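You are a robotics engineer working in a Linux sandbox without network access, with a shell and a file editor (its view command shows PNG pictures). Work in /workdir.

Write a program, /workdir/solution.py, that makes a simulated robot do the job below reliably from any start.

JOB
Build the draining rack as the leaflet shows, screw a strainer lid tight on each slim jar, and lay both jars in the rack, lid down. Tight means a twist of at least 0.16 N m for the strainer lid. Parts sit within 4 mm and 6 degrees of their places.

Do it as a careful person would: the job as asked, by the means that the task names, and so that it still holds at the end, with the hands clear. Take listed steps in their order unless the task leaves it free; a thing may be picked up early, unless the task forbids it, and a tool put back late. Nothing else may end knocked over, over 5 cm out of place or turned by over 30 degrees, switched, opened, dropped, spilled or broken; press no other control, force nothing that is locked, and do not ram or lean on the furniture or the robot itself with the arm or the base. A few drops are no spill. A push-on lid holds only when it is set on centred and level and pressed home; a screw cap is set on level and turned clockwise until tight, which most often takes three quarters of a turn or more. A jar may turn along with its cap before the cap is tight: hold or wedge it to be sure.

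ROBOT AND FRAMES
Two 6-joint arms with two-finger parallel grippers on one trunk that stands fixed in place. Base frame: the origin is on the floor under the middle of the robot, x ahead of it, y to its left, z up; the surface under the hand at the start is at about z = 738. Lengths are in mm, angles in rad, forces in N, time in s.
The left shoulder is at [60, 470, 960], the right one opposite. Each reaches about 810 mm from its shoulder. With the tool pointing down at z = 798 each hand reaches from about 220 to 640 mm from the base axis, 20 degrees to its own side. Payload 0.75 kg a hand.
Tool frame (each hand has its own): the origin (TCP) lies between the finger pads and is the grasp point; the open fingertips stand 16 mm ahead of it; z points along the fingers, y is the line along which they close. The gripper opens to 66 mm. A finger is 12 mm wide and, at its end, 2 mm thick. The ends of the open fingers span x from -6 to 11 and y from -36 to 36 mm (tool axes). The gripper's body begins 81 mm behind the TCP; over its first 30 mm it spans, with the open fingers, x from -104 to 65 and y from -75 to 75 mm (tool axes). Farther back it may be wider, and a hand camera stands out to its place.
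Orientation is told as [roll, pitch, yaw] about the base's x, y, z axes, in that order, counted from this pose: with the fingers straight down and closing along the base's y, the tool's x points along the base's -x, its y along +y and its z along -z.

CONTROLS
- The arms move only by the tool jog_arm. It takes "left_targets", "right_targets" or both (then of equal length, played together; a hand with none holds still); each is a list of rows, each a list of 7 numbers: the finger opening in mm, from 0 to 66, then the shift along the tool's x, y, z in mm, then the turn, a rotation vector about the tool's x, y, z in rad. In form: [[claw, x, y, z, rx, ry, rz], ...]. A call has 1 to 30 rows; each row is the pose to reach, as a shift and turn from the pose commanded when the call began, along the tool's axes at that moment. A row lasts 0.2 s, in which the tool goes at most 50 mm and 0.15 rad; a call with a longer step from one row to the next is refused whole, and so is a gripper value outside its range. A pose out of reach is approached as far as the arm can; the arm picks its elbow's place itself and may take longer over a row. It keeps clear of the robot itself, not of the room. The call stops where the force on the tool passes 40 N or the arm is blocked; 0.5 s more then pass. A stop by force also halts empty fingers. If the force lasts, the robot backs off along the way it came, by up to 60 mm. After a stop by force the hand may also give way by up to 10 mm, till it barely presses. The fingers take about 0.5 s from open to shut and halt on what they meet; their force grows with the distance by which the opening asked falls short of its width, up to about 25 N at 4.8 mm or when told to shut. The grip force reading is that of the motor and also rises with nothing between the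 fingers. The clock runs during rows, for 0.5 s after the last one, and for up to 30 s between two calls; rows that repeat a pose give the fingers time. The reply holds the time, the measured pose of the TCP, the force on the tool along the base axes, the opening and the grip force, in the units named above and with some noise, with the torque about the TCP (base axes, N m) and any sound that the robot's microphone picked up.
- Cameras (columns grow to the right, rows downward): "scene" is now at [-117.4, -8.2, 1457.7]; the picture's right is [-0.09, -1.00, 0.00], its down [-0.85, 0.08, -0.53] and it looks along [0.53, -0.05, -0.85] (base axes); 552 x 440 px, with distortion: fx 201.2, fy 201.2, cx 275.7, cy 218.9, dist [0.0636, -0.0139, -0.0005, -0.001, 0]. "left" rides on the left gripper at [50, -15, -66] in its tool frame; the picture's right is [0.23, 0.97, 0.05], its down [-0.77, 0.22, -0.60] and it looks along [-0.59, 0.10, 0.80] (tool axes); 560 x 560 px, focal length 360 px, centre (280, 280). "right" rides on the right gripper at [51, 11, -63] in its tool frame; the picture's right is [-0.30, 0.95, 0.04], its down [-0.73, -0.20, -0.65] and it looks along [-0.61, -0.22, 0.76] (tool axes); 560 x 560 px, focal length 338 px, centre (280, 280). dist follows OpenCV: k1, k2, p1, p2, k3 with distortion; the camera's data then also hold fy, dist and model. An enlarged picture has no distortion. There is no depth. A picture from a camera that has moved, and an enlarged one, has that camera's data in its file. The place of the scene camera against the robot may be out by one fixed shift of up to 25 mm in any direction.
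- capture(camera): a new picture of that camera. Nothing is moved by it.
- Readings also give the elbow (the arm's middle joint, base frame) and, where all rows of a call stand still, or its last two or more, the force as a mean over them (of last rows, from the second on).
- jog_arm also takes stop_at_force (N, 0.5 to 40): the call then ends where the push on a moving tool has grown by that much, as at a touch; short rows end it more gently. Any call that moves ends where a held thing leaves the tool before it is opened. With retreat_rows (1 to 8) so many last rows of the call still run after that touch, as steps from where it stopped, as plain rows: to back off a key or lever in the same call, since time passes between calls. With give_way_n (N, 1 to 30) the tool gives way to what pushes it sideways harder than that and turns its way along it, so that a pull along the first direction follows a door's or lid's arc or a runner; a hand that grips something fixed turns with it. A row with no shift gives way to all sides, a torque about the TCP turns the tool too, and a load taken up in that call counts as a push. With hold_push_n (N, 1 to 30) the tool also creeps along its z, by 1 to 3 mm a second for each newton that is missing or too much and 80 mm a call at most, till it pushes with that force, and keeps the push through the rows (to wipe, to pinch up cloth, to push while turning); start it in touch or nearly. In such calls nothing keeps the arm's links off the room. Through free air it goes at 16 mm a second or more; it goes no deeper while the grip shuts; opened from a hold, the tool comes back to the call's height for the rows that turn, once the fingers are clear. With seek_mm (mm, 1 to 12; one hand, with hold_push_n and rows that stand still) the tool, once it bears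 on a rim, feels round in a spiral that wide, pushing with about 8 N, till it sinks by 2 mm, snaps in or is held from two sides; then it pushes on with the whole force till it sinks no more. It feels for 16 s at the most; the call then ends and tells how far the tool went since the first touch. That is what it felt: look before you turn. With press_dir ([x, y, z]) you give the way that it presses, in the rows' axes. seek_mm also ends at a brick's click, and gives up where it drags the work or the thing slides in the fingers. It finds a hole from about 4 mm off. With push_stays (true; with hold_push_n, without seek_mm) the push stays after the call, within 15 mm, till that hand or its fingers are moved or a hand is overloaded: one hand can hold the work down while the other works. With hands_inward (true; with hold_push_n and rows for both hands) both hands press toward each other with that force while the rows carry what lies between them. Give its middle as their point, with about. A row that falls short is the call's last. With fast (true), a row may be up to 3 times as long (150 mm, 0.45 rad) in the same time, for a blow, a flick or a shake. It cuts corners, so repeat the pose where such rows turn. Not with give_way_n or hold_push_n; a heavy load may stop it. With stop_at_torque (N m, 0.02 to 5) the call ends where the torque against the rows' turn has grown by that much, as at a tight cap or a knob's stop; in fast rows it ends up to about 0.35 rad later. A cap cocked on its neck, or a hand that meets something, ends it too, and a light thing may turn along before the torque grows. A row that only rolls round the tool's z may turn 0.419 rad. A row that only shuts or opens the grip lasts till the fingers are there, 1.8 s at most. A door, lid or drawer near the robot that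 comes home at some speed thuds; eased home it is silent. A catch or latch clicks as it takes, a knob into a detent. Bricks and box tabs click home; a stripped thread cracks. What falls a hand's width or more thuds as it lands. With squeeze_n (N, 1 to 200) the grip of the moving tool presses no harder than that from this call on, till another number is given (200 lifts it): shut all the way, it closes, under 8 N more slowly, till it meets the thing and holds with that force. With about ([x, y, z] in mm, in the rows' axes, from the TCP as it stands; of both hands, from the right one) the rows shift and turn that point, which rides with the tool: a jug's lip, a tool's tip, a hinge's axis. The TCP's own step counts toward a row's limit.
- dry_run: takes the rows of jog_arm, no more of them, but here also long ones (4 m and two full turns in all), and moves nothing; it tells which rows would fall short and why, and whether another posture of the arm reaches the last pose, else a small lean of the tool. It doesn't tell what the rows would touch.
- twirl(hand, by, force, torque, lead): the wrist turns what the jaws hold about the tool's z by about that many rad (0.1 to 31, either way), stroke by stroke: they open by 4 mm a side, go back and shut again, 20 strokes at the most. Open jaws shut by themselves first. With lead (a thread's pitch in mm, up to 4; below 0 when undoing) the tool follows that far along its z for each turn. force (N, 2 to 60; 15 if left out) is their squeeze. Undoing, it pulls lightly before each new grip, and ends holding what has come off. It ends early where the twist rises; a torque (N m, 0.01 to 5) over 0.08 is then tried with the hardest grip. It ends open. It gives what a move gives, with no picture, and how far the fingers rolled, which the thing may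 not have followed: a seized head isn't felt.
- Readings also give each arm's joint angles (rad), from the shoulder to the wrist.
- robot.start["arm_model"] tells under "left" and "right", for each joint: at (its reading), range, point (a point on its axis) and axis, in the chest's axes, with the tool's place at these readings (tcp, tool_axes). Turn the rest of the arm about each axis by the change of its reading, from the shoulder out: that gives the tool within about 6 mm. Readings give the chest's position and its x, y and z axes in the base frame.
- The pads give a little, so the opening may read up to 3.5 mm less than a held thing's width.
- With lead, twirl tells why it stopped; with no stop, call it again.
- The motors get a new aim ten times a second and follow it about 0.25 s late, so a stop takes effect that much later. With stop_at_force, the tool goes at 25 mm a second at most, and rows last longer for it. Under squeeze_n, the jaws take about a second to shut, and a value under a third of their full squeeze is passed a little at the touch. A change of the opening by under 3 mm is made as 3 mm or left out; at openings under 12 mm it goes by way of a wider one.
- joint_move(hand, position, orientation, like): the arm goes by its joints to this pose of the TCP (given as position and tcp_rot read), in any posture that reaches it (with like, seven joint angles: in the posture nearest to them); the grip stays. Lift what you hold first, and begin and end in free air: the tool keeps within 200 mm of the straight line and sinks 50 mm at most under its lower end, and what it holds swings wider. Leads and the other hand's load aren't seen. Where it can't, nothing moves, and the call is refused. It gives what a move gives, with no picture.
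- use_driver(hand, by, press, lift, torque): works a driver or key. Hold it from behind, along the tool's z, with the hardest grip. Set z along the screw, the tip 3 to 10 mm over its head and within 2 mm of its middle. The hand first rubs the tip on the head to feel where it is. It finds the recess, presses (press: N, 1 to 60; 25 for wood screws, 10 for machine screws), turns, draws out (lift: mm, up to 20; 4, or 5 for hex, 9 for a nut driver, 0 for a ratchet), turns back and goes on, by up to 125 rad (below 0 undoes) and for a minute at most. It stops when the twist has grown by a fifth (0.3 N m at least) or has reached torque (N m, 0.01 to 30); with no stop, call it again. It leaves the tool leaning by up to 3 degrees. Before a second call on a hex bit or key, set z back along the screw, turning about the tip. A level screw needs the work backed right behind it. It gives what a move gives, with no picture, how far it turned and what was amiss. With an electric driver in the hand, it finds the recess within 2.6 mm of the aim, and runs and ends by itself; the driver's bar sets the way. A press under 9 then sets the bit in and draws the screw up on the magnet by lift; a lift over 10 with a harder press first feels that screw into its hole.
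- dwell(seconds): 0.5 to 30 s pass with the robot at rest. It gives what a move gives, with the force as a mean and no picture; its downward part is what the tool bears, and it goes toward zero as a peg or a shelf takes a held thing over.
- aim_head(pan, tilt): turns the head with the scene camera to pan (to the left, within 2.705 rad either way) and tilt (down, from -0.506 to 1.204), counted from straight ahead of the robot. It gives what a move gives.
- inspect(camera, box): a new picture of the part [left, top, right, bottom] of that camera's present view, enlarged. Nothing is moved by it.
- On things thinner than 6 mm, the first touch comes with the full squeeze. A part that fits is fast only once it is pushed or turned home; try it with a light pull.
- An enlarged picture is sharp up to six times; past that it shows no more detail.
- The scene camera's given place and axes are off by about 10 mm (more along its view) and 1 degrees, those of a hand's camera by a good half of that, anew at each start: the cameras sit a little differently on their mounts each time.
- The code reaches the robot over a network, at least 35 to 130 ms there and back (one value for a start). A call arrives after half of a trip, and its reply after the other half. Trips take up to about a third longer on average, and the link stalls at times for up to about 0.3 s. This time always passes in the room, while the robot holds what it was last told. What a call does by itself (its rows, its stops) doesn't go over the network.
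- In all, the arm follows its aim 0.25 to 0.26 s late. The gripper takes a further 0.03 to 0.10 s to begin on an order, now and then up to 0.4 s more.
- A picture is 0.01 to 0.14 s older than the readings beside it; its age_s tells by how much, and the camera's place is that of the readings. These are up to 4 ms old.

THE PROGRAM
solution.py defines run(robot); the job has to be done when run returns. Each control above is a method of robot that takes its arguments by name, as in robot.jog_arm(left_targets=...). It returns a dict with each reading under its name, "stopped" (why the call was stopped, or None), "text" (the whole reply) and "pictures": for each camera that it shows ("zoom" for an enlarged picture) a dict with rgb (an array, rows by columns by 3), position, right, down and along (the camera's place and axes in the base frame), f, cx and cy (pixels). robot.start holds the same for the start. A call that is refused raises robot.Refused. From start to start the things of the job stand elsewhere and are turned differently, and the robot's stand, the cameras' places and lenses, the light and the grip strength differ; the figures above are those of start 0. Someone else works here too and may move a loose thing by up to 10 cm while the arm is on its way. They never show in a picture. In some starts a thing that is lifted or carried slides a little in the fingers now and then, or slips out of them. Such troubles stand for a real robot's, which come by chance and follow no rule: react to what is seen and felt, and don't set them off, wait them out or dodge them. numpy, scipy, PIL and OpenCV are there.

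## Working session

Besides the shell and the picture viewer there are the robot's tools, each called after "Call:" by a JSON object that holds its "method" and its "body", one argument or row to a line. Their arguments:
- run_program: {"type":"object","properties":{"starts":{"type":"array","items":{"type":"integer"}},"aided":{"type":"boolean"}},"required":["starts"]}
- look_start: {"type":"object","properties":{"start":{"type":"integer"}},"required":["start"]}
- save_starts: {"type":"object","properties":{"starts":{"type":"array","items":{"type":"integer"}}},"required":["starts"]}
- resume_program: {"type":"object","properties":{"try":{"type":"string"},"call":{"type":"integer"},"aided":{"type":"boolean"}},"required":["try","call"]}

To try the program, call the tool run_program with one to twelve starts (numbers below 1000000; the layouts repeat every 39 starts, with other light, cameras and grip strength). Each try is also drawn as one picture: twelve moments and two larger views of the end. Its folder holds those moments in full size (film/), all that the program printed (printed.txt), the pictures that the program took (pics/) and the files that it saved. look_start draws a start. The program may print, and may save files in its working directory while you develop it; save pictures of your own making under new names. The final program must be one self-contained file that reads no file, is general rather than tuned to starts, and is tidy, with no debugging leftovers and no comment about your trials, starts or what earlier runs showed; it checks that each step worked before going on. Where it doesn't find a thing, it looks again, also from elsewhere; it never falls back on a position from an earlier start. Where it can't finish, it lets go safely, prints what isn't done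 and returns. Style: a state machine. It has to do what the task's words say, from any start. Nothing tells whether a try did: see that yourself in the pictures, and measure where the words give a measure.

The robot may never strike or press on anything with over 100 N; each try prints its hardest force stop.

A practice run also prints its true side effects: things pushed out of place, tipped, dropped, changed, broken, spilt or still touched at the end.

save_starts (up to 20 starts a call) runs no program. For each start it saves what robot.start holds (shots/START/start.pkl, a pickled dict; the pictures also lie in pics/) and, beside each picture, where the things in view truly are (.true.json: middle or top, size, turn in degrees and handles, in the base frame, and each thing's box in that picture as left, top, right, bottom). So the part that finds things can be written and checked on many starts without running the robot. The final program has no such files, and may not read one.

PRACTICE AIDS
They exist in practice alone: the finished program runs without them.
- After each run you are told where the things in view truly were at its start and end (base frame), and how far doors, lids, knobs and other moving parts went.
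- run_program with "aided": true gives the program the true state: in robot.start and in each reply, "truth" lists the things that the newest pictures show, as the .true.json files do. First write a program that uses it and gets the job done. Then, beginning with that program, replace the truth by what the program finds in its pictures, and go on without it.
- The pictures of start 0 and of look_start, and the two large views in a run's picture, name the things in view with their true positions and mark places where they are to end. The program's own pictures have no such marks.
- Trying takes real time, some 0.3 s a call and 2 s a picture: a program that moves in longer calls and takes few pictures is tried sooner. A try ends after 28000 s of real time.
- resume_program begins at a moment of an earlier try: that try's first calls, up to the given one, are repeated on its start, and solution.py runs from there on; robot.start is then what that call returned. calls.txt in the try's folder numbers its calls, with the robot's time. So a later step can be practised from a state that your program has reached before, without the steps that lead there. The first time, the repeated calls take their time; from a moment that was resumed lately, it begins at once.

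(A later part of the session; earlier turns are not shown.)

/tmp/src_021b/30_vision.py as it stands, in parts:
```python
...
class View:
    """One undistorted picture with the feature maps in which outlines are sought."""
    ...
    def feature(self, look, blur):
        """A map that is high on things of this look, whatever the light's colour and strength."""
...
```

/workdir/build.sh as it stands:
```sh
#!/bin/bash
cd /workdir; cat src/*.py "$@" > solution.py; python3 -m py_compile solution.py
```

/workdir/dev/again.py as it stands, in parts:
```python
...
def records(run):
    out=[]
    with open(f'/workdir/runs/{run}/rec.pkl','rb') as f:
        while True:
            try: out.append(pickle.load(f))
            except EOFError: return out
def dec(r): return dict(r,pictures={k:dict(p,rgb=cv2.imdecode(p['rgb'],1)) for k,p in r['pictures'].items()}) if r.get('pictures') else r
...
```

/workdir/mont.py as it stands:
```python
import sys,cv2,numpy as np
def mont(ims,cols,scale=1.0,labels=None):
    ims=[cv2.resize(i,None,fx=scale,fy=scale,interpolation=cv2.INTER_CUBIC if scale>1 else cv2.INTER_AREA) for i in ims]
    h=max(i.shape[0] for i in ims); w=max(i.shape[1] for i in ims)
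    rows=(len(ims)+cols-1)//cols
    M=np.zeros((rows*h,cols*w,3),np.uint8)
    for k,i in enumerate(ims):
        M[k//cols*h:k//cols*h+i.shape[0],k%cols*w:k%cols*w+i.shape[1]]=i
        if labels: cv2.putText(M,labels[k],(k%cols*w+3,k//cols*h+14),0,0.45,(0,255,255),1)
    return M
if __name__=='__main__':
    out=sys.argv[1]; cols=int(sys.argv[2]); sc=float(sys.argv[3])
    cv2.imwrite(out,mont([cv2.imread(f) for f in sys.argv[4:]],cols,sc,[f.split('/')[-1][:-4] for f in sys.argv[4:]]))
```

```bash
cd /workdir && cp -r src /tmp/src_023 && cat dev/harness.py && cat ev.sh lg.sh && ls runs | tail -30 && df -h . | tail -1
```

```text
# ======== dev harness
import pickle, time, os, traceback
np.set_printoptions(precision=2,suppress=True,linewidth=200)
class Dev:
    n=0; state=''; truth=[]; view=None; im=None; t0=time.time(); t=0; quiet=False
class Spy:
    def __init__(s,robot): s._r=robot; s.start=robot.start; s.Refused=robot.Refused; Dev.truth=robot.start.get('truth') or []; os.makedirs('ov',exist_ok=True); record('start',{},robot.start)
    def __getattr__(s,name):
        f=getattr(s._r,name)
        def g(**kw):
            try: r=f(**kw)
            except s.Refused as e: log('REFUSED',name,e); record(name,kw,str(e)); raise
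            record(name,kw,r); Dev.n+=1; Dev.t=r.get('t',Dev.t)
            if r.get('truth') and kw.get('camera')=='scene': watch_truth(r['truth'])
            if r.get('stopped'): log('STOPPED',r['stopped'])
            for l in r['text'].split('\n'):
                if not l.startswith(('t:','left_','right_','chest','head','taken','stopped')) and 'joints allow' not in l and 'times; it has' not in l: log('TEXT',l)
            return r
        return g
def watch_truth(truth):
    old=list(Dev.truth);new=[]
    pairs=sorted((norm(np.subtract(t['centre'],o['centre']))+.3*abs(t['tilt']-o['tilt']),i,j) for i,t in enumerate(truth) for j,o in enumerate(old) if t['name']==o['name'] and t['name'] in NAMES)
    ui,uj=set(),set()
    for d,i,j in pairs:
        if i in ui or j in uj: continue
        ui.add(i);uj.add(j);t=truth[i]
        if d>2.5:
            sc=Dev.job.scene;k=NAMES[t['name']];tag='MOVED'
            for arm in sc.arms:
                L=arm.load
                if L and (L.kind==k or L.kind=='closed jar' and k in('jar','lid')):
                    tag='carried'
            if k=='base' and Dev.state=='draw_base' and min(a.claw for a in sc.arms)==0: tag='carried'
            log(tag,k,old[j]['centre'],'->',t['centre'],t['yaw'],t['tilt']);old[j]=t
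    Dev.truth=old+[t for i,t in enumerate(truth) if i not in ui and t['name'] in NAMES]
_print=print
def print(*a):
    _print(*a)
    if not getattr(Dev,'offline',0): log('PRINT',*a)
def log(*a):
    with open('log.txt','a') as f: _print(f'[{Dev.n} {Dev.t:.0f}s/{time.time()-Dev.t0:.0f}]',*a,file=f)
def tw(T): return to_twist(T)/[1,1,1,DEG,DEG,DEG]
_Match=Match
class Match(_Match):
    def __init__(s,view,shape,guess,spread,others=()):
        s.surprise=0
        _Match.__init__(s,view,shape,guess,spread,others)
        if Dev.quiet: return
        if Dev.view is not view: Dev.view=view; Dev.im=np.ascontiguousarray((255*(view.rgb[:,:,::-1]/255)**0.7).astype(np.uint8))
        o=s.outline; sup=s.support if s.quality else np.zeros(len(o))
        for u,w in zip(view.pixels(apply(s.T,o.points)),sup): cv2.circle(Dev.im,tuple(int(round(x*16)) for x in u),12,(0,255,255) if w>.4 else (0,0,255),-1,cv2.LINE_AA,4)
        arm=getattr(view,'arm',None)
        cv2.imwrite(f'ov/{Dev.n:04d}.jpg',Dev.im[::-1,::-1] if arm else Dev.im)
        kind=[k for k in SHAPES if SHAPES[k][0] is shape[0]]
        log('  match',arm.hand if arm else 'scene',*kind,f'n={len(o)} q={s.quality:.2f} s={s.surprise:.1f}',tw(inverse(guess)@s.T))
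NAMES={'rack base':'base','rack side':'side','rack rail':'rail','slim jar':'jar','strainer lid':'lid','jar board':'jar board','rail board':'rail board'}
def true_pose(t):
    k=NAMES[t['name']];R=rot_z(t['yaw']*DEG);foot=t['centre'][:2]+t['foot_top_z'][:1]
    if k=='base': return pose(R,foot)@shift(y=6)
    if k=='rail': return pose(R@rot_z(np.pi/2),t['centre'])
    return pose(R if k not in('jar','lid') else np.eye(3),foot)
def from_truth(sc):
    tz=[t for t in Dev.truth if t['name']=='rack base'][0]['foot_top_z'][0]
    for t in Dev.truth:
        if t['name'] in NAMES:
            k=NAMES[t['name']]
            sc.add(k,shift(z=-tz)@true_pose(t),{'rail':doubt((8,8,3),(0,2,2)),'jar':doubt((8,8,.5),(.1,.1,0)),'lid':doubt((8,8,.5),(.2,.2,0))}.get(k,doubt((8,8,.5),(.1,.1,2))))
def compare(sc,*things):
    for th in things or sc.things:
        c=apply(th.place,HULLS[th.kind].centre)
        ts=[t for t in Dev.truth if NAMES.get(t['name'])==th.kind]
        if ts:
            t=min(ts,key=lambda t:norm(c-t['centre']));log('  truth',th.kind,t['centre'],t['yaw'],t['tilt'],'est-true',c-t['centre'],round(heading(th.place[:3,0])/DEG,1))

def record(name,kw,r):
    if getattr(Dev,'offline',0): return
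    if isinstance(r,dict) and r.get('pictures'): r=dict(r,pictures={k:dict(p,rgb=cv2.imencode('.png',p['rgb'])[1]) for k,p in r['pictures'].items()})
    with open('rec.pkl','ab') as f: pickle.dump((name,kw,r),f)
class _P(pickle.Pickler):
    def persistent_id(s,o):
        if isinstance(o,type) and globals().get(o.__name__) is o: return 'c',o.__name__
        if type(o) is Spy: return 'r',0
        if type(o) is list:
            for k,v in SHAPES.items():
                if v is o: return 's',k
class _U(pickle.Unpickler):
    def persistent_load(s,p): return globals()[p[1]] if p[0]=='c' else s.robot if p[0]=='r' else SHAPES[p[1]]
RESUME=None;STOP=None
_step=Job.step
def step(job,state):
    Dev.state=state
    if state!='decide': log('STATE',state)
    if not os.path.exists(f'job{Dev.n}.pkl'):
        with open(f'job{Dev.n}.pkl','wb') as f: _P(f).dump((job,state))
    if state==STOP: return 'done'
    return _step(job,state)
Job.step=step
def run(robot):
    robot=Spy(robot)
    if RESUME:
        u=_U(open('/workdir/runs/%s/job%d.pkl'%RESUME,'rb'));u.robot=robot;job,state=u.load();Dev.n=RESUME[1]
    else: job,state=Job(robot),'survey'
    Dev.job=job
    if not hasattr(job.scene,'stands'): job.scene.stands=list(SEEKING_STANDS)
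    try: job.run(state)
    except Exception: log(traceback.format_exc());print('EXC',traceback.format_exc()[-200:])
    compare(job.scene)
    for th in job.scene.things: log('END',th.kind,th.at,round(heading(th.place[:3,0])/DEG,1))

def logged(name,fmt):
    f=globals()[name]
    def g(*a,**k):
        r=f(*a,**k)
        if traceback.extract_stack(limit=2)[0].name in ('move','measure'): log(name.upper(),*fmt(r,*a))
        return r
    globals()[name]=g
logged('foot_offsets',lambda r,*a:(r.ravel(),'lean %.1f'%(outward_lean(*a)/DEG)))
logged('rail_offsets',lambda r,sc,rail,n:(r.ravel(),'in base',apply(inverse(sc.base.place),rail.at),[round(outward_lean(s,sc.base,k)/DEG,1).item() for k,s in slotted(sc).items()]))
logged('bay_offsets',lambda r,*a:(r.ravel(),))
_over=over_jar
def over_jar(scene,*a):
    if traceback.extract_stack(limit=2)[0].name in ('set_lid','screw_lid'):
        arm=scene.right;off=inverse(scene.left.load.place)@arm.load.place
        log('LID',off[:3,3],off[:2,2]/DEG,'M',arm.reply['right_torque'][2],arm.reply['left_torque'][2],'q6 %.0f'%(arm.tool.q[5]/DEG),arm.width)
    return _over(scene,*a)
_lose=Scene.lose
def lose(s,t): log('LOST',t.kind,t.at);_lose(s,t)
Scene.lose=lose
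_fit=Scene.fit
def fit(s,thing,views,slack):
    before=thing.T;m=_fit(s,thing,views,slack);d=tw(inverse(before)@thing.T)
    if norm(d[:3])>4 or norm(d[3:])>4: log('SLID' if s.held(thing) else 'SHIFTED',thing.kind,d.round(1))
    if not confirmed(m) or any(x.refuted for x in m): log('REFUTED' if refuted(m) else 'UNSURE',thing.kind,[(x.view.arm.hand[0] if x.view.arm else 's',len(x.outline),round(float(x.quality),2)) for x in m])
    return m
Scene.fit=fit
_close=Workplace.close_in
def close_in(s,arm,thing,grip,helper=None):
    log('GRIP',arm.hand,thing.kind,(thing.middle-s.table.at).round(),grip.T[:3,3].round(),'z',(thing.place@grip.T)[:3,2].round(1),'w %.0f m %.1f'%(grip.width,grip.merit));_close(s,arm,thing,grip,helper)
Workplace.close_in=close_in
_sightings=sightings
def sightings(views,kind,*a):
    r=_sightings(views,kind,*a)
    if a[-1]: log('FOUND',kind,*[f'{apply(s.T,HULLS[kind].centre).round()} tilt {np.arcsin(s.T[2,0])/DEG if kind=="rail" else np.arccos(np.clip(s.T[2,2],-1,1))/DEG:.0f} ev {s.evidence:.0f} sh {s.share:.2f}' for s in r])
    return r
#!/bin/bash
./lg.sh $1 $2 $3 "STATE [^cr]|DROPPED|FOUND|MOVED (side|rail \[|lid|jar \[|base)|PRINT [a-z_]*: [^d]|PRINT A|LOST|GRIP${4:+|$4}" | uniq -f1 | sed -E 's/MOVED (\w+) \[[^]]*\] ->/ true \1/; s/STATE //; s/([0-9])\.[0-9]* /\1 /g; s/([0-9])\.[0-9]*\]/\1]/g; s/ z \[.*//' | cut -c1-90
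#!/bin/bash
# lg.sh run from to [pattern]
awk -v a=$2 -v b=$3 '{n=substr($1,2)+0; if($1!~/^\[/ || (n>=a && n<=b)) print}' runs/$1/log.txt | grep -E "${4:-.}" | sed -E 's/ [0-9]+s\/[0-9]+\]/]/; s/  +/ /g; s/\.0([],])/\1/g' | cut -c1-150
020_start11
020_start2
020_start3
020_start4
020_start5
020_start6
020_start7
020_start8
020_start9
021_start2
021_start3
021_start4
021_start5
021_start6
021_start7
021_start9
022_start0
022_start1
022_start3
022_start6
022_start7
022_start9
023_start0
023_start1
023_start10
023_start11
023_start6
023_start7
023_start8
023_start9
/dev/vda        252G   17G   65G  21% /
```

```bash
cd /workdir && ./build.sh dev/harness.py && echo ok
```

```text
ok
```

Call:
{"method": "run_program", "body": {
  "starts": [39,40,41,42,43,44,45,46,47,48,49,50],
  "aided": true
}}

```text
start 39: the program ran to its end; ended at 1012 s after 730 calls; force stops 0; side effects: none; picture: runs/024_start39/film.png
truly, at the start (base frame, mm): rack base middle [529.0, -7.0, 748.0], turned -89.0 degrees; rack rail middle [496.0, 246.0, 765.0], turned -2.0 degrees; rack rail middle [551.0, 244.0, 765.0], turned -2.0 degrees; rack rail middle [606.0, 242.0, 765.0], turned -2.0 degrees; rack side middle [546.0, -400.0, 797.0], turned 92.0 degrees; slim jar middle [590.0, -212.0, 800.0], turned -135.0 degrees; rack side middle [560.0, -434.0, 797.0], turned 92.0 degrees; slim jar middle [588.0, -316.0, 800.0], turned -58.0 degrees; strainer lid middle [486.0, -209.0, 754.0], turned -109.0 degrees; strainer lid middle [500.0, -322.0, 754.0], turned -127.0 degrees; jar board middle [555.0, -320.0, 749.0], turned -88.0 degrees; rail board middle [551.0, 244.0, 752.0], turned -92.0 degrees
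truly, at the end (base frame, mm): rack base middle [291.0, -54.0, 748.0], turned 91.0 degrees; rack rail middle [327.0, -53.0, 784.0], turned 1.0 degrees; rack rail middle [273.0, -54.0, 801.0], turned 1.0 degrees; rack rail middle [238.0, -55.0, 837.0], turned -179.0 degrees; rack side middle [283.0, 36.0, 795.0], turned 91.0 degrees; slim jar middle [282.0, -12.0, 838.0], turned -117.0 degrees; rack side middle [287.0, -144.0, 795.0], turned 91.0 degrees; slim jar middle [284.0, -93.0, 838.0], turned -6.0 degrees; strainer lid middle [319.0, -92.0, 803.0], turned -26.0 degrees; strainer lid middle [317.0, -12.0, 803.0], turned 144.0 degrees; jar board middle [555.0, -320.0, 749.0], turned -88.0 degrees; rail board middle [551.0, 244.0, 752.0], turned -92.0 degrees
The rack is built, and both jars lie in it with their lids tight.

start 40: the program ran to its end; ended at 1143 s after 767 calls; force stops 0; side effects: none; picture: runs/024_start40/film.png
truly, at the start (base frame, mm): rack base middle [510.0, -45.0, 755.0], turned 173.0 degrees; rack rail middle [461.0, 211.0, 772.0], turned -9.0 degrees; rack rail middle [516.0, 203.0, 772.0], turned -23.0 degrees; rack rail middle [570.0, 195.0, 772.0], turned -9.0 degrees; rack side middle [492.0, -432.0, 805.0], turned 85.0 degrees; slim jar middle [536.0, -263.0, 807.0], turned -91.0 degrees; rack side middle [489.0, -477.0, 805.0], turned 85.0 degrees; slim jar middle [543.0, -384.0, 807.0], turned 131.0 degrees; strainer lid middle [450.0, -276.0, 761.0], turned 179.0 degrees; strainer lid middle [437.0, -377.0, 761.0], turned -95.0 degrees; jar board middle [498.0, -363.0, 756.0], turned -95.0 degrees; rail board middle [515.0, 203.0, 759.0], turned -99.0 degrees
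truly, at the end (base frame, mm): rack base middle [301.0, -51.0, 755.0], turned 89.0 degrees; rack rail middle [284.0, -51.0, 809.0], turned -1.0 degrees; rack rail middle [337.0, -54.0, 792.0], turned -1.0 degrees; rack rail middle [248.0, -52.0, 844.0], turned -1.0 degrees; rack side middle [297.0, 39.0, 803.0], turned 89.0 degrees; slim jar middle [292.0, -90.0, 845.0], turned 35.0 degrees; rack side middle [294.0, -141.0, 803.0], turned 89.0 degrees; slim jar middle [294.0, -12.0, 845.0], turned -37.0 degrees; strainer lid middle [328.0, -90.0, 810.0], turned 54.0 degrees; strainer lid middle [329.0, -13.0, 810.0], turned 106.0 degrees; jar board middle [497.0, -363.0, 756.0], turned -95.0 degrees; rail board middle [517.0, 203.0, 759.0], turned -99.0 degrees
hold_jar: the jar is not where it was
The rack is built, and both jars lie in it with their lids tight.

start 41: the program ran to its end; ended at 906 s after 628 calls; force stops 0; side effects: none; picture: runs/024_start41/film.png
truly, at the start (base frame, mm): rack base middle [437.0, -12.0, 753.0], turned 85.0 degrees; rack rail middle [453.0, 250.0, 770.0], turned -1.0 degrees; rack rail middle [508.0, 249.0, 770.0], turned -1.0 degrees; rack rail middle [563.0, 248.0, 770.0], turned 179.0 degrees; rack side middle [526.0, -356.0, 803.0], turned 95.0 degrees; slim jar middle [572.0, -197.0, 805.0], turned -105.0 degrees; rack side middle [523.0, -402.0, 803.0], turned -86.0 degrees; slim jar middle [554.0, -288.0, 805.0], turned -18.0 degrees; strainer lid middle [473.0, -232.0, 759.0], turned 76.0 degrees; strainer lid middle [478.0, -314.0, 759.0], turned -3.0 degrees; jar board middle [521.0, -303.0, 754.0], turned -91.0 degrees; rail board middle [507.0, 249.0, 757.0], turned -91.0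 degrees
truly, at the end (base frame, mm): rack base middle [301.0, -46.0, 753.0], turned 91.0 degrees; rack rail middle [336.0, -45.0, 790.0], turned 1.0 degrees; rack rail middle [283.0, -45.0, 807.0], turned 1.0 degrees; rack rail middle [248.0, -47.0, 842.0], turned -179.0 degrees; rack side middle [296.0, -135.0, 801.0], turned 91.0 degrees; slim jar middle [292.0, -5.0, 844.0], turned -148.0 degrees; rack side middle [293.0, 43.0, 801.0], turned 91.0 degrees; slim jar middle [294.0, -86.0, 844.0], turned -42.0 degrees; strainer lid middle [329.0, -85.0, 808.0], turned 159.0 degrees; strainer lid middle [327.0, -4.0, 808.0], turned 33.0 degrees; jar board middle [521.0, -303.0, 754.0], turned -91.0 degrees; rail board middle [508.0, 249.0, 757.0], turned -91.0 degrees
The rack is built, and both jars lie in it with their lids tight.

start 42: the program ran to its end; ended at 960 s after 685 calls; force stops 0; side effects: none; picture: runs/024_start42/film.png
truly, at the start (base frame, mm): rack base middle [534.0, -78.0, 752.0], turned 0.0 degrees; rack rail middle [484.0, 236.0, 769.0], turned -4.0 degrees; rack rail middle [539.0, 232.0, 769.0], turned -4.0 degrees; rack rail middle [594.0, 229.0, 769.0], turned -4.0 degrees; rack side middle [525.0, -392.0, 801.0], turned 98.0 degrees; slim jar middle [525.0, -228.0, 804.0], turned 97.0 degrees; rack side middle [507.0, -441.0, 801.0], turned 93.0 degrees; slim jar middle [547.0, -304.0, 804.0], turned -164.0 degrees; strainer lid middle [430.0, -250.0, 758.0], turned 166.0 degrees; strainer lid middle [456.0, -331.0, 758.0], turned -92.0 degrees; jar board middle [497.0, -340.0, 753.0], turned -83.0 degrees
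truly, at the end (base frame, mm): rack base middle [301.0, -53.0, 752.0], turned 91.0 degrees; rack rail middle [337.0, -52.0, 788.0], turned 1.0 degrees; rack rail middle [283.0, -52.0, 805.0], turned 1.0 degrees; rack rail middle [248.0, -54.0, 840.0], turned 1.0 degrees; rack side middle [293.0, 37.0, 799.0], turned 91.0 degrees; slim jar middle [292.0, -13.0, 842.0], turned 9.0 degrees; rack side middle [296.0, -143.0, 799.0], turned 91.0 degrees; slim jar middle [294.0, -92.0, 842.0], turned 68.0 degrees; strainer lid middle [329.0, -92.0, 806.0], turned 41.0 degrees; strainer lid middle [327.0, -12.0, 806.0], turned 114.0 degrees; jar board middle [497.0, -340.0, 753.0], turned -83.0 degrees; rail board middle [538.0, 232.0, 756.0], turned -93.0 degrees
The rack is built, and both jars lie in it with their lids tight.

start 43: the program ran to its end; ended at 938 s after 667 calls; force stops 0; side effects: none; picture: runs/024_start43/film.png
truly, at the start (base frame, mm): rack base middle [450.0, -3.0, 744.0], turned -77.0 degrees; rack rail middle [392.0, 263.0, 761.0], turned 9.0 degrees; rack rail middle [446.0, 271.0, 761.0], turned 9.0 degrees; rack rail middle [500.0, 280.0, 761.0], turned 9.0 degrees; rack side middle [503.0, -384.0, 793.0], turned 83.0 degrees; slim jar middle [549.0, -211.0, 796.0], turned 126.0 degrees; rack side middle [485.0, -400.0, 793.0], turned 82.0 degrees; slim jar middle [528.0, -321.0, 796.0], turned -70.0 degrees; strainer lid middle [478.0, -197.0, 750.0], turned 53.0 degrees; strainer lid middle [466.0, -289.0, 750.0], turned -106.0 degrees; jar board middle [506.0, -300.0, 745.0], turned -97.0 degrees; rail board middle [445.0, 271.0, 748.0], turned -81.0 degrees
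truly, at the end (base frame, mm): rack base middle [283.0, -53.0, 744.0], turned 92.0 degrees; rack rail middle [319.0, -51.0, 780.0], turned 3.0 degrees; rack rail middle [230.0, -58.0, 832.0], turned 3.0 degrees; rack rail middle [266.0, -55.0, 797.0], turned 3.0 degrees; rack side middle [281.0, -143.0, 791.0], turned 92.0 degrees; slim jar middle [277.0, -92.0, 834.0], turned 144.0 degrees; rack side middle [273.0, 36.0, 791.0], turned 92.0 degrees; slim jar middle [274.0, -15.0, 834.0], turned 163.0 degrees; strainer lid middle [312.0, -90.0, 798.0], turned 155.0 degrees; strainer lid middle [309.0, -14.0, 798.0], turned 122.0 degrees; rail board middle [445.0, 271.0, 748.0], turned -81.0 degrees; jar board middle [506.0, -300.0, 745.0], turned -97.0 degrees
The rack is built, and both jars lie in it with their lids tight.

start 44: the program ran to its end; ended at 1093 s after 759 calls; force stops 0; side effects: none; picture: runs/024_start44/film.png
truly, at the start (base frame, mm): rack base middle [558.0, -7.0, 749.0], turned -102.0 degrees; rack rail middle [452.0, 274.0, 766.0], turned -16.0 degrees; rack rail middle [505.0, 259.0, 766.0], turned -3.0 degrees; rack rail middle [558.0, 244.0, 766.0], turned -16.0 degrees; rack side middle [565.0, -386.0, 799.0], turned 108.0 degrees; slim jar middle [550.0, -212.0, 801.0], turned -149.0 degrees; rack side middle [569.0, -415.0, 799.0], turned 103.0 degrees; slim jar middle [596.0, -285.0, 801.0], turned -124.0 degrees; strainer lid middle [464.0, -224.0, 755.0], turned 46.0 degrees; strainer lid middle [490.0, -302.0, 755.0], turned 91.0 degrees; jar board middle [543.0, -303.0, 750.0], turned -77.0 degrees; rail board middle [504.0, 259.0, 753.0], turned -106.0 degrees
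truly, at the end (base frame, mm): rack base middle [288.0, -53.0, 749.0], turned 91.0 degrees; rack rail middle [324.0, -53.0, 785.0], turned 0.0 degrees; rack rail middle [270.0, -53.0, 802.0], turned 0.0 degrees; rack rail middle [235.0, -53.0, 838.0], turned 0.0 degrees; rack side middle [283.0, -143.0, 797.0], turned 91.0 degrees; slim jar middle [280.0, -92.0, 839.0], turned 83.0 degrees; rack side middle [281.0, 37.0, 797.0], turned 91.0 degrees; slim jar middle [279.0, -13.0, 839.0], turned -125.0 degrees; strainer lid middle [315.0, -91.0, 804.0], turned -177.0 degrees; strainer lid middle [315.0, -13.0, 804.0], turned -69.0 degrees; rail board middle [504.0, 259.0, 753.0], turned -105.0 degrees; jar board middle [542.0, -303.0, 750.0], turned -77.0 degrees
hold_jar: the jar is not where it was
The rack is built, and both jars lie in it with their lids tight.

start 45: the program ran to its end; ended at 1081 s after 800 calls; force stops 0; side effects: none; picture: runs/024_start45/film.png
truly, at the start (base frame, mm): rack base middle [548.0, -11.0, 745.0], turned 9.0 degrees; rack rail middle [472.0, 274.0, 757.0], turned 157.0 degrees; rack rail middle [550.0, 273.0, 762.0], turned 0.0 degrees; rack rail middle [612.0, 286.0, 757.0], turned 178.0 degrees; rack side middle [586.0, -342.0, 794.0], turned 102.0 degrees; slim jar middle [612.0, -182.0, 797.0], turned -18.0 degrees; rack side middle [606.0, -365.0, 794.0], turned 111.0 degrees; slim jar middle [592.0, -259.0, 797.0], turned -173.0 degrees; strainer lid middle [507.0, -179.0, 751.0], turned 16.0 degrees; strainer lid middle [515.0, -276.0, 751.0], turned 102.0 degrees; jar board middle [572.0, -274.0, 746.0], turned -78.0 degrees; rail board middle [550.0, 273.0, 749.0], turned -90.0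 degrees
truly, at the end (base frame, mm): rack base middle [297.0, -53.0, 745.0], turned 92.0 degrees; rack rail middle [279.0, -52.0, 798.0], turned -178.0 degrees; rack rail middle [332.0, -52.0, 781.0], turned 2.0 degrees; rack rail middle [244.0, -56.0, 833.0], turned 2.0 degrees; rack side middle [288.0, 38.0, 792.0], turned 92.0 degrees; slim jar middle [287.0, -14.0, 835.0], turned 115.0 degrees; rack side middle [294.0, -143.0, 792.0], turned 92.0 degrees; slim jar middle [290.0, -92.0, 835.0], turned 90.0 degrees; strainer lid middle [325.0, -90.0, 799.0], turned -136.0 degrees; strainer lid middle [323.0, -13.0, 799.0], turned -72.0 degrees; rail board middle [557.0, 272.0, 749.0], turned -91.0 degrees; jar board middle [572.0, -274.0, 746.0], turned -78.0 degrees
take_jar: the jar is not where it was
set_lid: the lid does not go onto the neck
The rack is built, and both jars lie in it with their lids tight.

start 46: the program ran to its end; ended at 919 s after 646 calls; force stops 0; side effects: none; picture: runs/024_start46/film.png
truly, at the start (base frame, mm): rack base middle [424.0, -46.0, 757.0], turned 180.0 degrees; rack rail middle [510.0, 239.0, 774.0], turned 2.0 degrees; rack rail middle [565.0, 240.0, 774.0], turned 2.0 degrees; rack rail middle [620.0, 242.0, 774.0], turned 2.0 degrees; rack side middle [551.0, -389.0, 806.0], turned 90.0 degrees; slim jar middle [604.0, -214.0, 809.0], turned -103.0 degrees; rack side middle [551.0, -434.0, 806.0], turned 90.0 degrees; slim jar middle [589.0, -305.0, 809.0], turned -4.0 degrees; strainer lid middle [505.0, -247.0, 763.0], turned -131.0 degrees; strainer lid middle [513.0, -332.0, 763.0], turned 21.0 degrees; rail board middle [564.0, 240.0, 761.0], turned -88.0 degrees; jar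 board middle [551.0, -319.0, 758.0], turned -90.0 degrees
truly, at the end (base frame, mm): rack base middle [292.0, -58.0, 757.0], turned 90.0 degrees; rack rail middle [327.0, -59.0, 793.0], turned -1.0 degrees; rack rail middle [274.0, -57.0, 810.0], turned -1.0 degrees; rack rail middle [238.0, -58.0, 845.0], turned -1.0 degrees; rack side middle [286.0, 33.0, 804.0], turned 90.0 degrees; slim jar middle [284.0, -18.0, 847.0], turned -145.0 degrees; rack side middle [284.0, -148.0, 804.0], turned 89.0 degrees; slim jar middle [283.0, -96.0, 847.0], turned -70.0 degrees; strainer lid middle [319.0, -18.0, 811.0], turned 159.0 degrees; strainer lid middle [318.0, -97.0, 811.0], turned -169.0 degrees; jar board middle [552.0, -319.0, 758.0], turned -90.0 degrees; rail board middle [566.0, 240.0, 761.0], turned -88.0 degrees
The rack is built, and both jars lie in it with their lids tight.

start 47: the program ran to its end; ended at 1040 s after 717 calls; force stops 0; side effects: none; picture: runs/024_start47/film.png
truly, at the start (base frame, mm): rack base middle [517.0, -23.0, 760.0], turned -99.0 degrees; rack rail middle [517.0, 237.0, 777.0], turned -1.0 degrees; rack rail middle [572.0, 236.0, 777.0], turned -1.0 degrees; rack rail middle [627.0, 236.0, 777.0], turned -1.0 degrees; rack side middle [577.0, -389.0, 809.0], turned 94.0 degrees; slim jar middle [606.0, -200.0, 812.0], turned -138.0 degrees; rack side middle [571.0, -421.0, 809.0], turned 91.0 degrees; slim jar middle [629.0, -307.0, 812.0], turned 150.0 degrees; strainer lid middle [506.0, -221.0, 766.0], turned 78.0 degrees; strainer lid middle [518.0, -331.0, 766.0], turned 152.0 degrees; jar board middle [570.0, -306.0, 761.0], turned -89.0 degrees; rail board middle [571.0, 236.0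, 764.0], turned -91.0 degrees
truly, at the end (base frame, mm): rack base middle [299.0, -48.0, 760.0], turned 90.0 degrees; rack rail middle [334.0, -47.0, 796.0], turned 0.0 degrees; rack rail middle [281.0, -46.0, 813.0], turned -180.0 degrees; rack rail middle [245.0, -47.0, 848.0], turned 0.0 degrees; rack side middle [293.0, -136.0, 807.0], turned 90.0 degrees; slim jar middle [291.0, -87.0, 850.0], turned 64.0 degrees; rack side middle [292.0, 44.0, 807.0], turned 90.0 degrees; slim jar middle [290.0, -9.0, 850.0], turned -55.0 degrees; strainer lid middle [326.0, -87.0, 815.0], turned 157.0 degrees; strainer lid middle [325.0, -8.0, 814.0], turned -94.0 degrees; jar board middle [570.0, -306.0, 761.0], turned -89.0 degrees; rail board middle [572.0, 236.0, 764.0], turned -91.0 degrees
The rack is built, and both jars lie in it with their lids tight.

start 48: the program ran to its end; ended at 1004 s after 628 calls; force stops 0; side effects: none; picture: runs/024_start48/film.png
truly, at the start (base frame, mm): rack base middle [545.0, -9.0, 757.0], turned -9.0 degrees; rack rail middle [470.0, 290.0, 774.0], turned -18.0 degrees; rack rail middle [522.0, 273.0, 774.0], turned -18.0 degrees; rack rail middle [574.0, 256.0, 774.0], turned -18.0 degrees; rack side middle [493.0, -368.0, 806.0], turned 81.0 degrees; slim jar middle [554.0, -223.0, 809.0], turned 28.0 degrees; rack side middle [510.0, -399.0, 806.0], turned 72.0 degrees; slim jar middle [530.0, -309.0, 809.0], turned 133.0 degrees; strainer lid middle [463.0, -189.0, 763.0], turned 101.0 degrees; strainer lid middle [453.0, -269.0, 763.0], turned 24.0 degrees; jar board middle [504.0, -299.0, 758.0], turned -99.0 degrees; rail board middle [521.0, 273.0, 761.0], turned -108.0 degrees
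truly, at the end (base frame, mm): rack base middle [297.0, -48.0, 757.0], turned 89.0 degrees; rack rail middle [332.0, -50.0, 793.0], turned 0.0 degrees; rack rail middle [280.0, -49.0, 810.0], turned -1.0 degrees; rack rail middle [245.0, -48.0, 845.0], turned 0.0 degrees; rack side middle [292.0, 42.0, 804.0], turned 89.0 degrees; slim jar middle [535.0, -84.0, 775.0], turned -9.0 degrees; rack side middle [291.0, -138.0, 804.0], turned 89.0 degrees; slim jar middle [348.0, -227.0, 801.0], turned 132.0 degrees; strainer lid middle [348.0, -227.0, 851.0], turned -174.0 degrees; strainer lid middle [453.0, -269.0, 763.0], turned 24.0 degrees; jar board middle [504.0, -299.0, 758.0], turned -99.0 degrees; rail board middle [522.0, 272.0, 761.0], turned -108.0 degrees
stand_jar: stopped in row 9 (right hand): the held thing left the tool; the commanded pose is now the measured one
A jar is nowhere to be seen.
Not done: lids, jars

start 49: the program ran to its end; ended at 981 s after 690 calls; force stops 0; side effects: none; picture: runs/024_start49/film.png
truly, at the start (base frame, mm): rack base middle [538.0, 40.0, 747.0], turned -85.0 degrees; rack rail middle [462.0, 296.0, 764.0], turned -177.0 degrees; rack rail middle [517.0, 299.0, 764.0], turned -165.0 degrees; rack rail middle [572.0, 302.0, 764.0], turned 3.0 degrees; rack side middle [547.0, -344.0, 796.0], turned 89.0 degrees; slim jar middle [592.0, -193.0, 799.0], turned 176.0 degrees; rack side middle [525.0, -377.0, 796.0], turned 91.0 degrees; slim jar middle [580.0, -297.0, 799.0], turned 27.0 degrees; strainer lid middle [506.0, -196.0, 753.0], turned 23.0 degrees; strainer lid middle [500.0, -293.0, 753.0], turned -175.0 degrees; jar board middle [548.0, -274.0, 748.0], turned -91.0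 degrees; rail board middle [517.0, 299.0, 751.0], turned -87.0 degrees
truly, at the end (base frame, mm): rack base middle [297.0, -44.0, 747.0], turned 92.0 degrees; rack rail middle [333.0, -43.0, 783.0], turned 2.0 degrees; rack rail middle [279.0, -46.0, 800.0], turned -178.0 degrees; rack rail middle [244.0, -45.0, 835.0], turned 2.0 degrees; rack side middle [295.0, -134.0, 794.0], turned 92.0 degrees; slim jar middle [288.0, -3.0, 837.0], turned -80.0 degrees; rack side middle [288.0, 46.0, 794.0], turned 92.0 degrees; slim jar middle [291.0, -82.0, 837.0], turned -89.0 degrees; strainer lid middle [326.0, -81.0, 802.0], turned -136.0 degrees; strainer lid middle [323.0, -2.0, 801.0], turned -153.0 degrees; rail board middle [520.0, 299.0, 751.0], turned -87.0 degrees; jar board middle [548.0, -274.0, 748.0], turned -91.0 degrees
The rack is built, and both jars lie in it with their lids tight.

start 50: the program ran to its end; ended at 963 s after 686 calls; force stops 0; side effects: none; picture: runs/024_start50/film.png
truly, at the start (base frame, mm): rack base middle [450.0, 41.0, 759.0], turned -176.0 degrees; rack rail middle [478.0, 320.0, 776.0], turned 2.0 degrees; rack rail middle [533.0, 322.0, 776.0], turned 2.0 degrees; rack rail middle [587.0, 324.0, 776.0], turned 2.0 degrees; rack side middle [591.0, -292.0, 808.0], turned 111.0 degrees; slim jar middle [573.0, -92.0, 811.0], turned 177.0 degrees; rack side middle [599.0, -323.0, 808.0], turned 108.0 degrees; slim jar middle [601.0, -210.0, 811.0], turned 25.0 degrees; strainer lid middle [508.0, -129.0, 765.0], turned -107.0 degrees; strainer lid middle [530.0, -221.0, 765.0], turned -89.0 degrees; jar board middle [563.0, -214.0, 760.0], turned -72.0 degrees; rail board middle [532.0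, 322.0, 763.0], turned -88.0 degrees
truly, at the end (base frame, mm): rack base middle [294.0, -49.0, 759.0], turned 89.0 degrees; rack rail middle [330.0, -50.0, 795.0], turned -1.0 degrees; rack rail middle [277.0, -48.0, 812.0], turned -1.0 degrees; rack rail middle [242.0, -48.0, 847.0], turned -1.0 degrees; rack side middle [286.0, -139.0, 806.0], turned 89.0 degrees; slim jar middle [286.0, -90.0, 849.0], turned 113.0 degrees; rack side middle [290.0, 41.0, 806.0], turned 89.0 degrees; slim jar middle [287.0, -9.0, 849.0], turned 81.0 degrees; strainer lid middle [322.0, -9.0, 813.0], turned 115.0 degrees; strainer lid middle [320.0, -91.0, 812.0], turned -57.0 degrees; rail board middle [532.0, 322.0, 763.0], turned -88.0 degrees
The rack is built, and both jars lie in it with their lids tight.
```

```bash
cd /workdir && ./ev.sh 024_start48 480 700; cat dev/t_fall.py; cat dev/again.py; cat dev/pic.py
```

```text
[489] put_jar_aside
[496]  true jar [348, -227, 801] 132 0
[496]  true lid [348, -227, 851] -174 0
[498] take_jar
[499] GRIP right jar [ 552 -227 61] [ 0 0 77]
[512] stand_jar
[513] PRINT stand_jar: stopped in row 9 (right hand): the held thing left the tool; the co
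[514] LOST jar [473 -93 804]
[519]  true jar [535, -84, 775] -9 90
[521] search
[534] FOUND jar
[625] PRINT A jar is nowhere to be seen.
[625] give_up
"""t_fall.py run call : replay a search offline and print the sightings"""
from again import *
import again as A
_s=A.sightings
def sightings(views,kind,count,known,spots,fallen):
    pool=[];I=Sighting.__init__
    def init(s,*a): I(s,*a);s.eye=len(a)>4;pool.append(s)
    Sighting.__init__=init;t=time.time()
    r=_s(views,kind,count,known,spots,fallen);Sighting.__init__=I
    A._print(kind,count,'fallen',bool(fallen),'%.0fs'%(time.time()-t),len(pool))
    shown=[]
    for s in sorted(pool,key=lambda s:-s.evidence):
        c=apply(s.T,HULLS[kind].centre)
        same=[o for o in shown if norm(o.T[:3,3]-s.T[:3,3])<5 and (kind=='rail' or norm(o.T[:3,2]-s.T[:3,2])<.2)]
        if same: same[0].n+=1;continue
        s.n=1;shown.append(s)
    for s in shown[:3]: A._print('  *' if s in r else '   ',apply(s.T,HULLS[kind].centre).round(),'tilt %.0f'%(np.arcsin(s.T[2,0])/DEG if kind=='rail' else np.arccos(np.clip(s.T[2,2],-1,1))/DEG),'ev %.0f share %.2f'%(s.evidence,s.share),'n',s.n,s.eye)
    return r
A.sightings=sightings
_r=Scene.recall
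def recall(s,*a):
    try: _r(s,*a)
    except End: pass
Scene.recall=recall
def tape_move(sc,arm,*a):
    rec=sc.robot._r.rec
    while rec and rec[0][0]=='jog_arm' and arm.hand+'_targets' in rec[0][1]: arm.note(sc.robot.jog_arm())
Scene.travel=tape_move
for arg in sys.argv[1:]:
    if ':' in arg: run,arg=arg.split(':')
    job,state=load(run,int(arg));sc=job.scene
    if not hasattr(sc,'base'): sc.base=sc.all('base')[0]
    if not hasattr(sc,'stands'): sc.stands=list(SEEKING_STANDS)
    try: job.step(state)
    except End as e: A._print('end',e)
    A._print([(NAMES[t['name']],t['centre'],t['tilt']) for t in Dev.truth if t['name'] in NAMES and t['tilt']>5 and not (t['name']=='rack rail' and t['centre'][2]-sc.table.at[2]>20 and t['tilt']==90)],sc.table.at[2].round())
"""offline replay of a recorded run: again(run[,from_call]) ; output in /tmp/w"""
import glob,pickle,sys,os
for f in sorted(glob.glob('/workdir/src/*.py'))+['/workdir/dev/harness.py']: exec(compile(open(f).read(),f,'exec'))
class End(BaseException): pass
def records(run):
    out=[]
    with open(f'/workdir/runs/{run}/rec.pkl','rb') as f:
        while True:
            try: out.append(pickle.load(f))
            except EOFError: return out
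def dec(r): return dict(r,pictures={k:dict(p,rgb=cv2.imdecode(p['rgb'],1)) for k,p in r['pictures'].items()}) if r.get('pictures') else r
class Tape:
    class Refused(Exception): pass
    def __init__(s,rec): s.start=dec(rec[0][2]);s.rec=rec[1:];s.until=10**9
    def __getattr__(s,name):
        def g(**kw):
            if not s.rec or s.rec[0][0]!=name or Dev.n>=s.until or kw.get('camera')!=s.rec[0][1].get('camera'): raise End(f'{Dev.n} {name}')
            r=s.rec.pop(0)[2]
            if isinstance(r,str): raise s.Refused(r)
            return dec(r)
        return g
def load(run,n=0,until=10**9):
    Dev.offline=1;os.makedirs('/tmp/w/ov',exist_ok=True);os.chdir('/tmp/w');open('log.txt','w')
    t=Tape(records(run));t.until=until;first=min(int(f.split('job')[-1][:-4]) for f in glob.glob(f'/workdir/runs/{run}/job*.pkl'))
    robot=Spy(t);k=n-first
    while k:
        r=t.rec.pop(0);k-=not isinstance(r[2],str)
        if isinstance(r[2],dict) and r[2].get('truth') and r[1].get('camera')=='scene': Dev.truth=r[2]['truth']
    u=_U(open(f'/workdir/runs/{run}/job{n}.pkl','rb'));u.robot=robot;Dev.n=n
    Dev.job,state=u.load();return Dev.job,state
def again(run,n=0,until=10**9):
    job,state=load(run,n,until);Dev.job=job
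    try: job.run(state)
    except End as e: print('tape ends',e)
    return job
if __name__=='__main__': again(sys.argv[1],*map(int,sys.argv[2:]))
"""pic.py cols scale run:call ... -> /tmp/m.png (raw pictures; call with 'o' suffix = overlay)"""
from again import *
from mont import mont
ims=[];names=[];cache={}
for a in sys.argv[3:]:
    if ':' in a: run,a=a.split(':')
    if a.endswith('o') and not os.path.exists(f'/workdir/runs/{run}/ov/{int(a[:-1]):04d}.jpg'): print('no',a);continue
    if a.endswith('o'): ims.append(cv2.imread(f'/workdir/runs/{run}/ov/{int(a[:-1]):04d}.jpg'))
    else:
        if run not in cache: cache={run:[x for x in records(run) if not isinstance(x[2],str)]}
        first=min(int(f.split('job')[-1][:-4]) for f in glob.glob(f'/workdir/runs/{run}/job*.pkl'))
        name,kw,r=cache[run][int(a)-first]
        if not r.get("pictures"): print("no",a);continue
        im=(255*(list(dec(r)['pictures'].values())[0]['rgb'][:,:,::-1]/255)**.7).astype(np.uint8)
        ims.append(np.ascontiguousarray(im if kw.get('camera')=='scene' else im[::-1,::-1]))
    names.append(run[-7:]+':'+a)
cv2.imwrite('/tmp/m.png',mont(ims,int(sys.argv[1]),float(sys.argv[2]),names))
```

```bash
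cd /workdir && ./py dev/t_fall.py 024_start48:521 2>&1 | head -24; ./py dev/pic.py 3 0.8 024_start48:524 528 530 532 536 538 540 
```

```text
jar 1 fallen True 7s 60
    [533. -86.  23.] tilt 90 ev 54 share 0.48 n 2 True
    [533. -88.  18.] tilt 101 ev 28 share 0.47 n 5 True
    [319.  24.  -6.] tilt 101 ev -5 share 0.39 n 1 True
jar 1 fallen True 7s 60
    [536. -87.  25.] tilt 87 ev 64 share 0.50 n 3 True
    [536. -89.  26.] tilt 91 ev 54 share 0.49 n 2 True
    [534. -89.  28.] tilt 95 ev 11 share 0.45 n 3 True
jar 1 fallen True 7s 60
    [534. -88.  20.] tilt 109 ev 2 share 0.45 n 1 True
    [762. -35.  38.] tilt 110 ev -3 share 0.44 n 1 True
    [531. -84.  38.] tilt 80 ev -5 share 0.44 n 1 True
jar 1 fallen True 9s 60
    [308. -25.   5.] tilt 88 ev -12 share 0.41 n 1 True
    [242.  84. -12.] tilt 99 ev -42 share 0.05 n 1 True
    [308. -18.   8.] tilt 82 ev -46 share 0.36 n 1 True
jar 1 fallen True 7s 60
    [536. -88.  27.] tilt 88 ev 78 share 0.52 n 3 True
    [538. -89.  23.] tilt 80 ev 10 share 0.45 n 1 True
    [ 419. -261.    9.] tilt 92 ev -16 share 0.40 n 1 True
jar 1 fallen True 8s 60
    [ 345. -229.   63.] tilt 2 ev 111 share 0.59 n 14 True
    [ 344. -234.   64.] tilt 8 ev 78 share 0.54 n 5 True
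    [361. -26.   6.] tilt 90 ev 32 share 0.57 n 1 True
```

View /tmp/m.png

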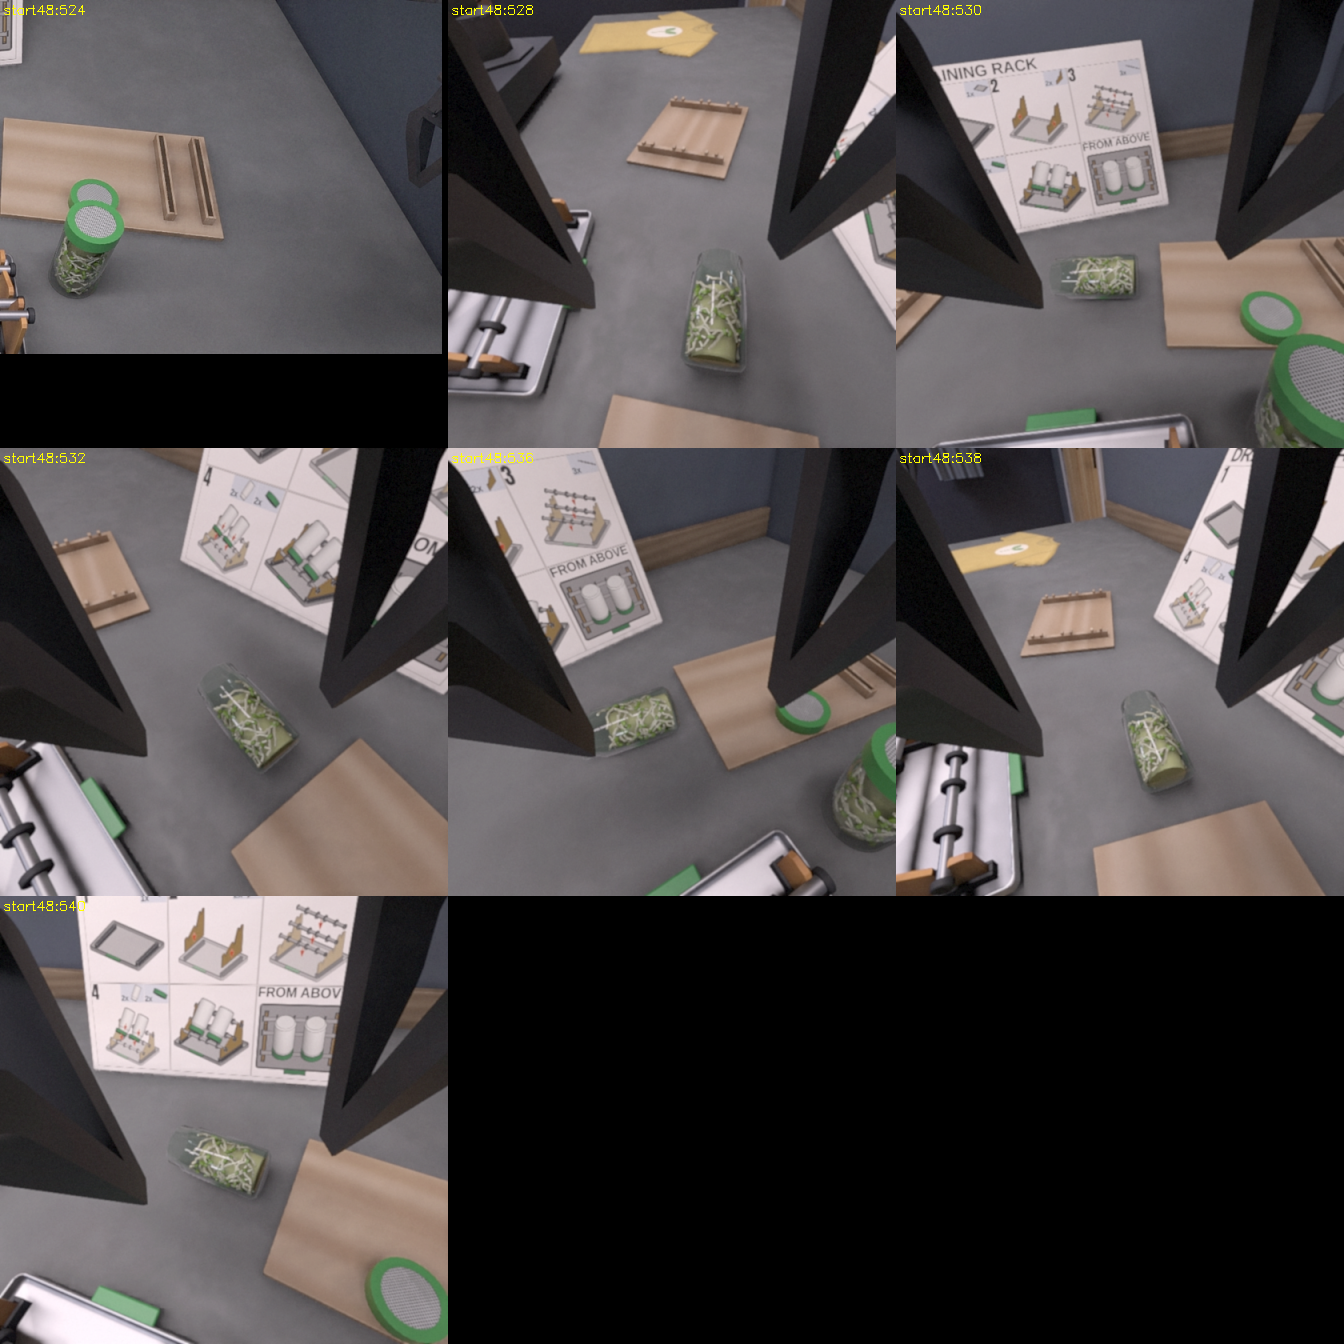

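```bash
cd /workdir && cat > dev/t_feat.py <<'E'
from again import *
from mont import mont
ims=[];names=[]
for a in sys.argv[1:]:
    run,call,x,y,r=a.split(':');x,y,r=int(x),int(y),int(r)
    rec=[x_ for x_ in records(run) if not isinstance(x_[2],str)]
    v=View(list(dec(rec[int(call)][2])['pictures'].values())[0])
    flip=lambda m:m[::-1,::-1] if rec[int(call)][1]['camera']!='scene' else m
    cut=lambda m:cv2.resize(np.ascontiguousarray(flip(m)[y-r:y+r,x-r:x+r]),(400,400),interpolation=cv2.INTER_CUBIC)
    ims.append(cut((255*(v.rgb[:,:,::-1]/255)**.7).astype(np.uint8)));names.append(call)
    for look in('glass','core'):
        m=v.feature(look,0.8);m=cut(m);ims.append(cv2.cvtColor(np.clip(128+(m-np.median(m))*250,0,255).astype(np.uint8),cv2.COLOR_GRAY2BGR));names.append(look)
cv2.imwrite('/tmp/m.png',mont(ims,3,1,names))
E
./py dev/t_feat.py 024_start48:528:335:390:95 024_start48:532:312:335:85
```

```text
(no output)
```

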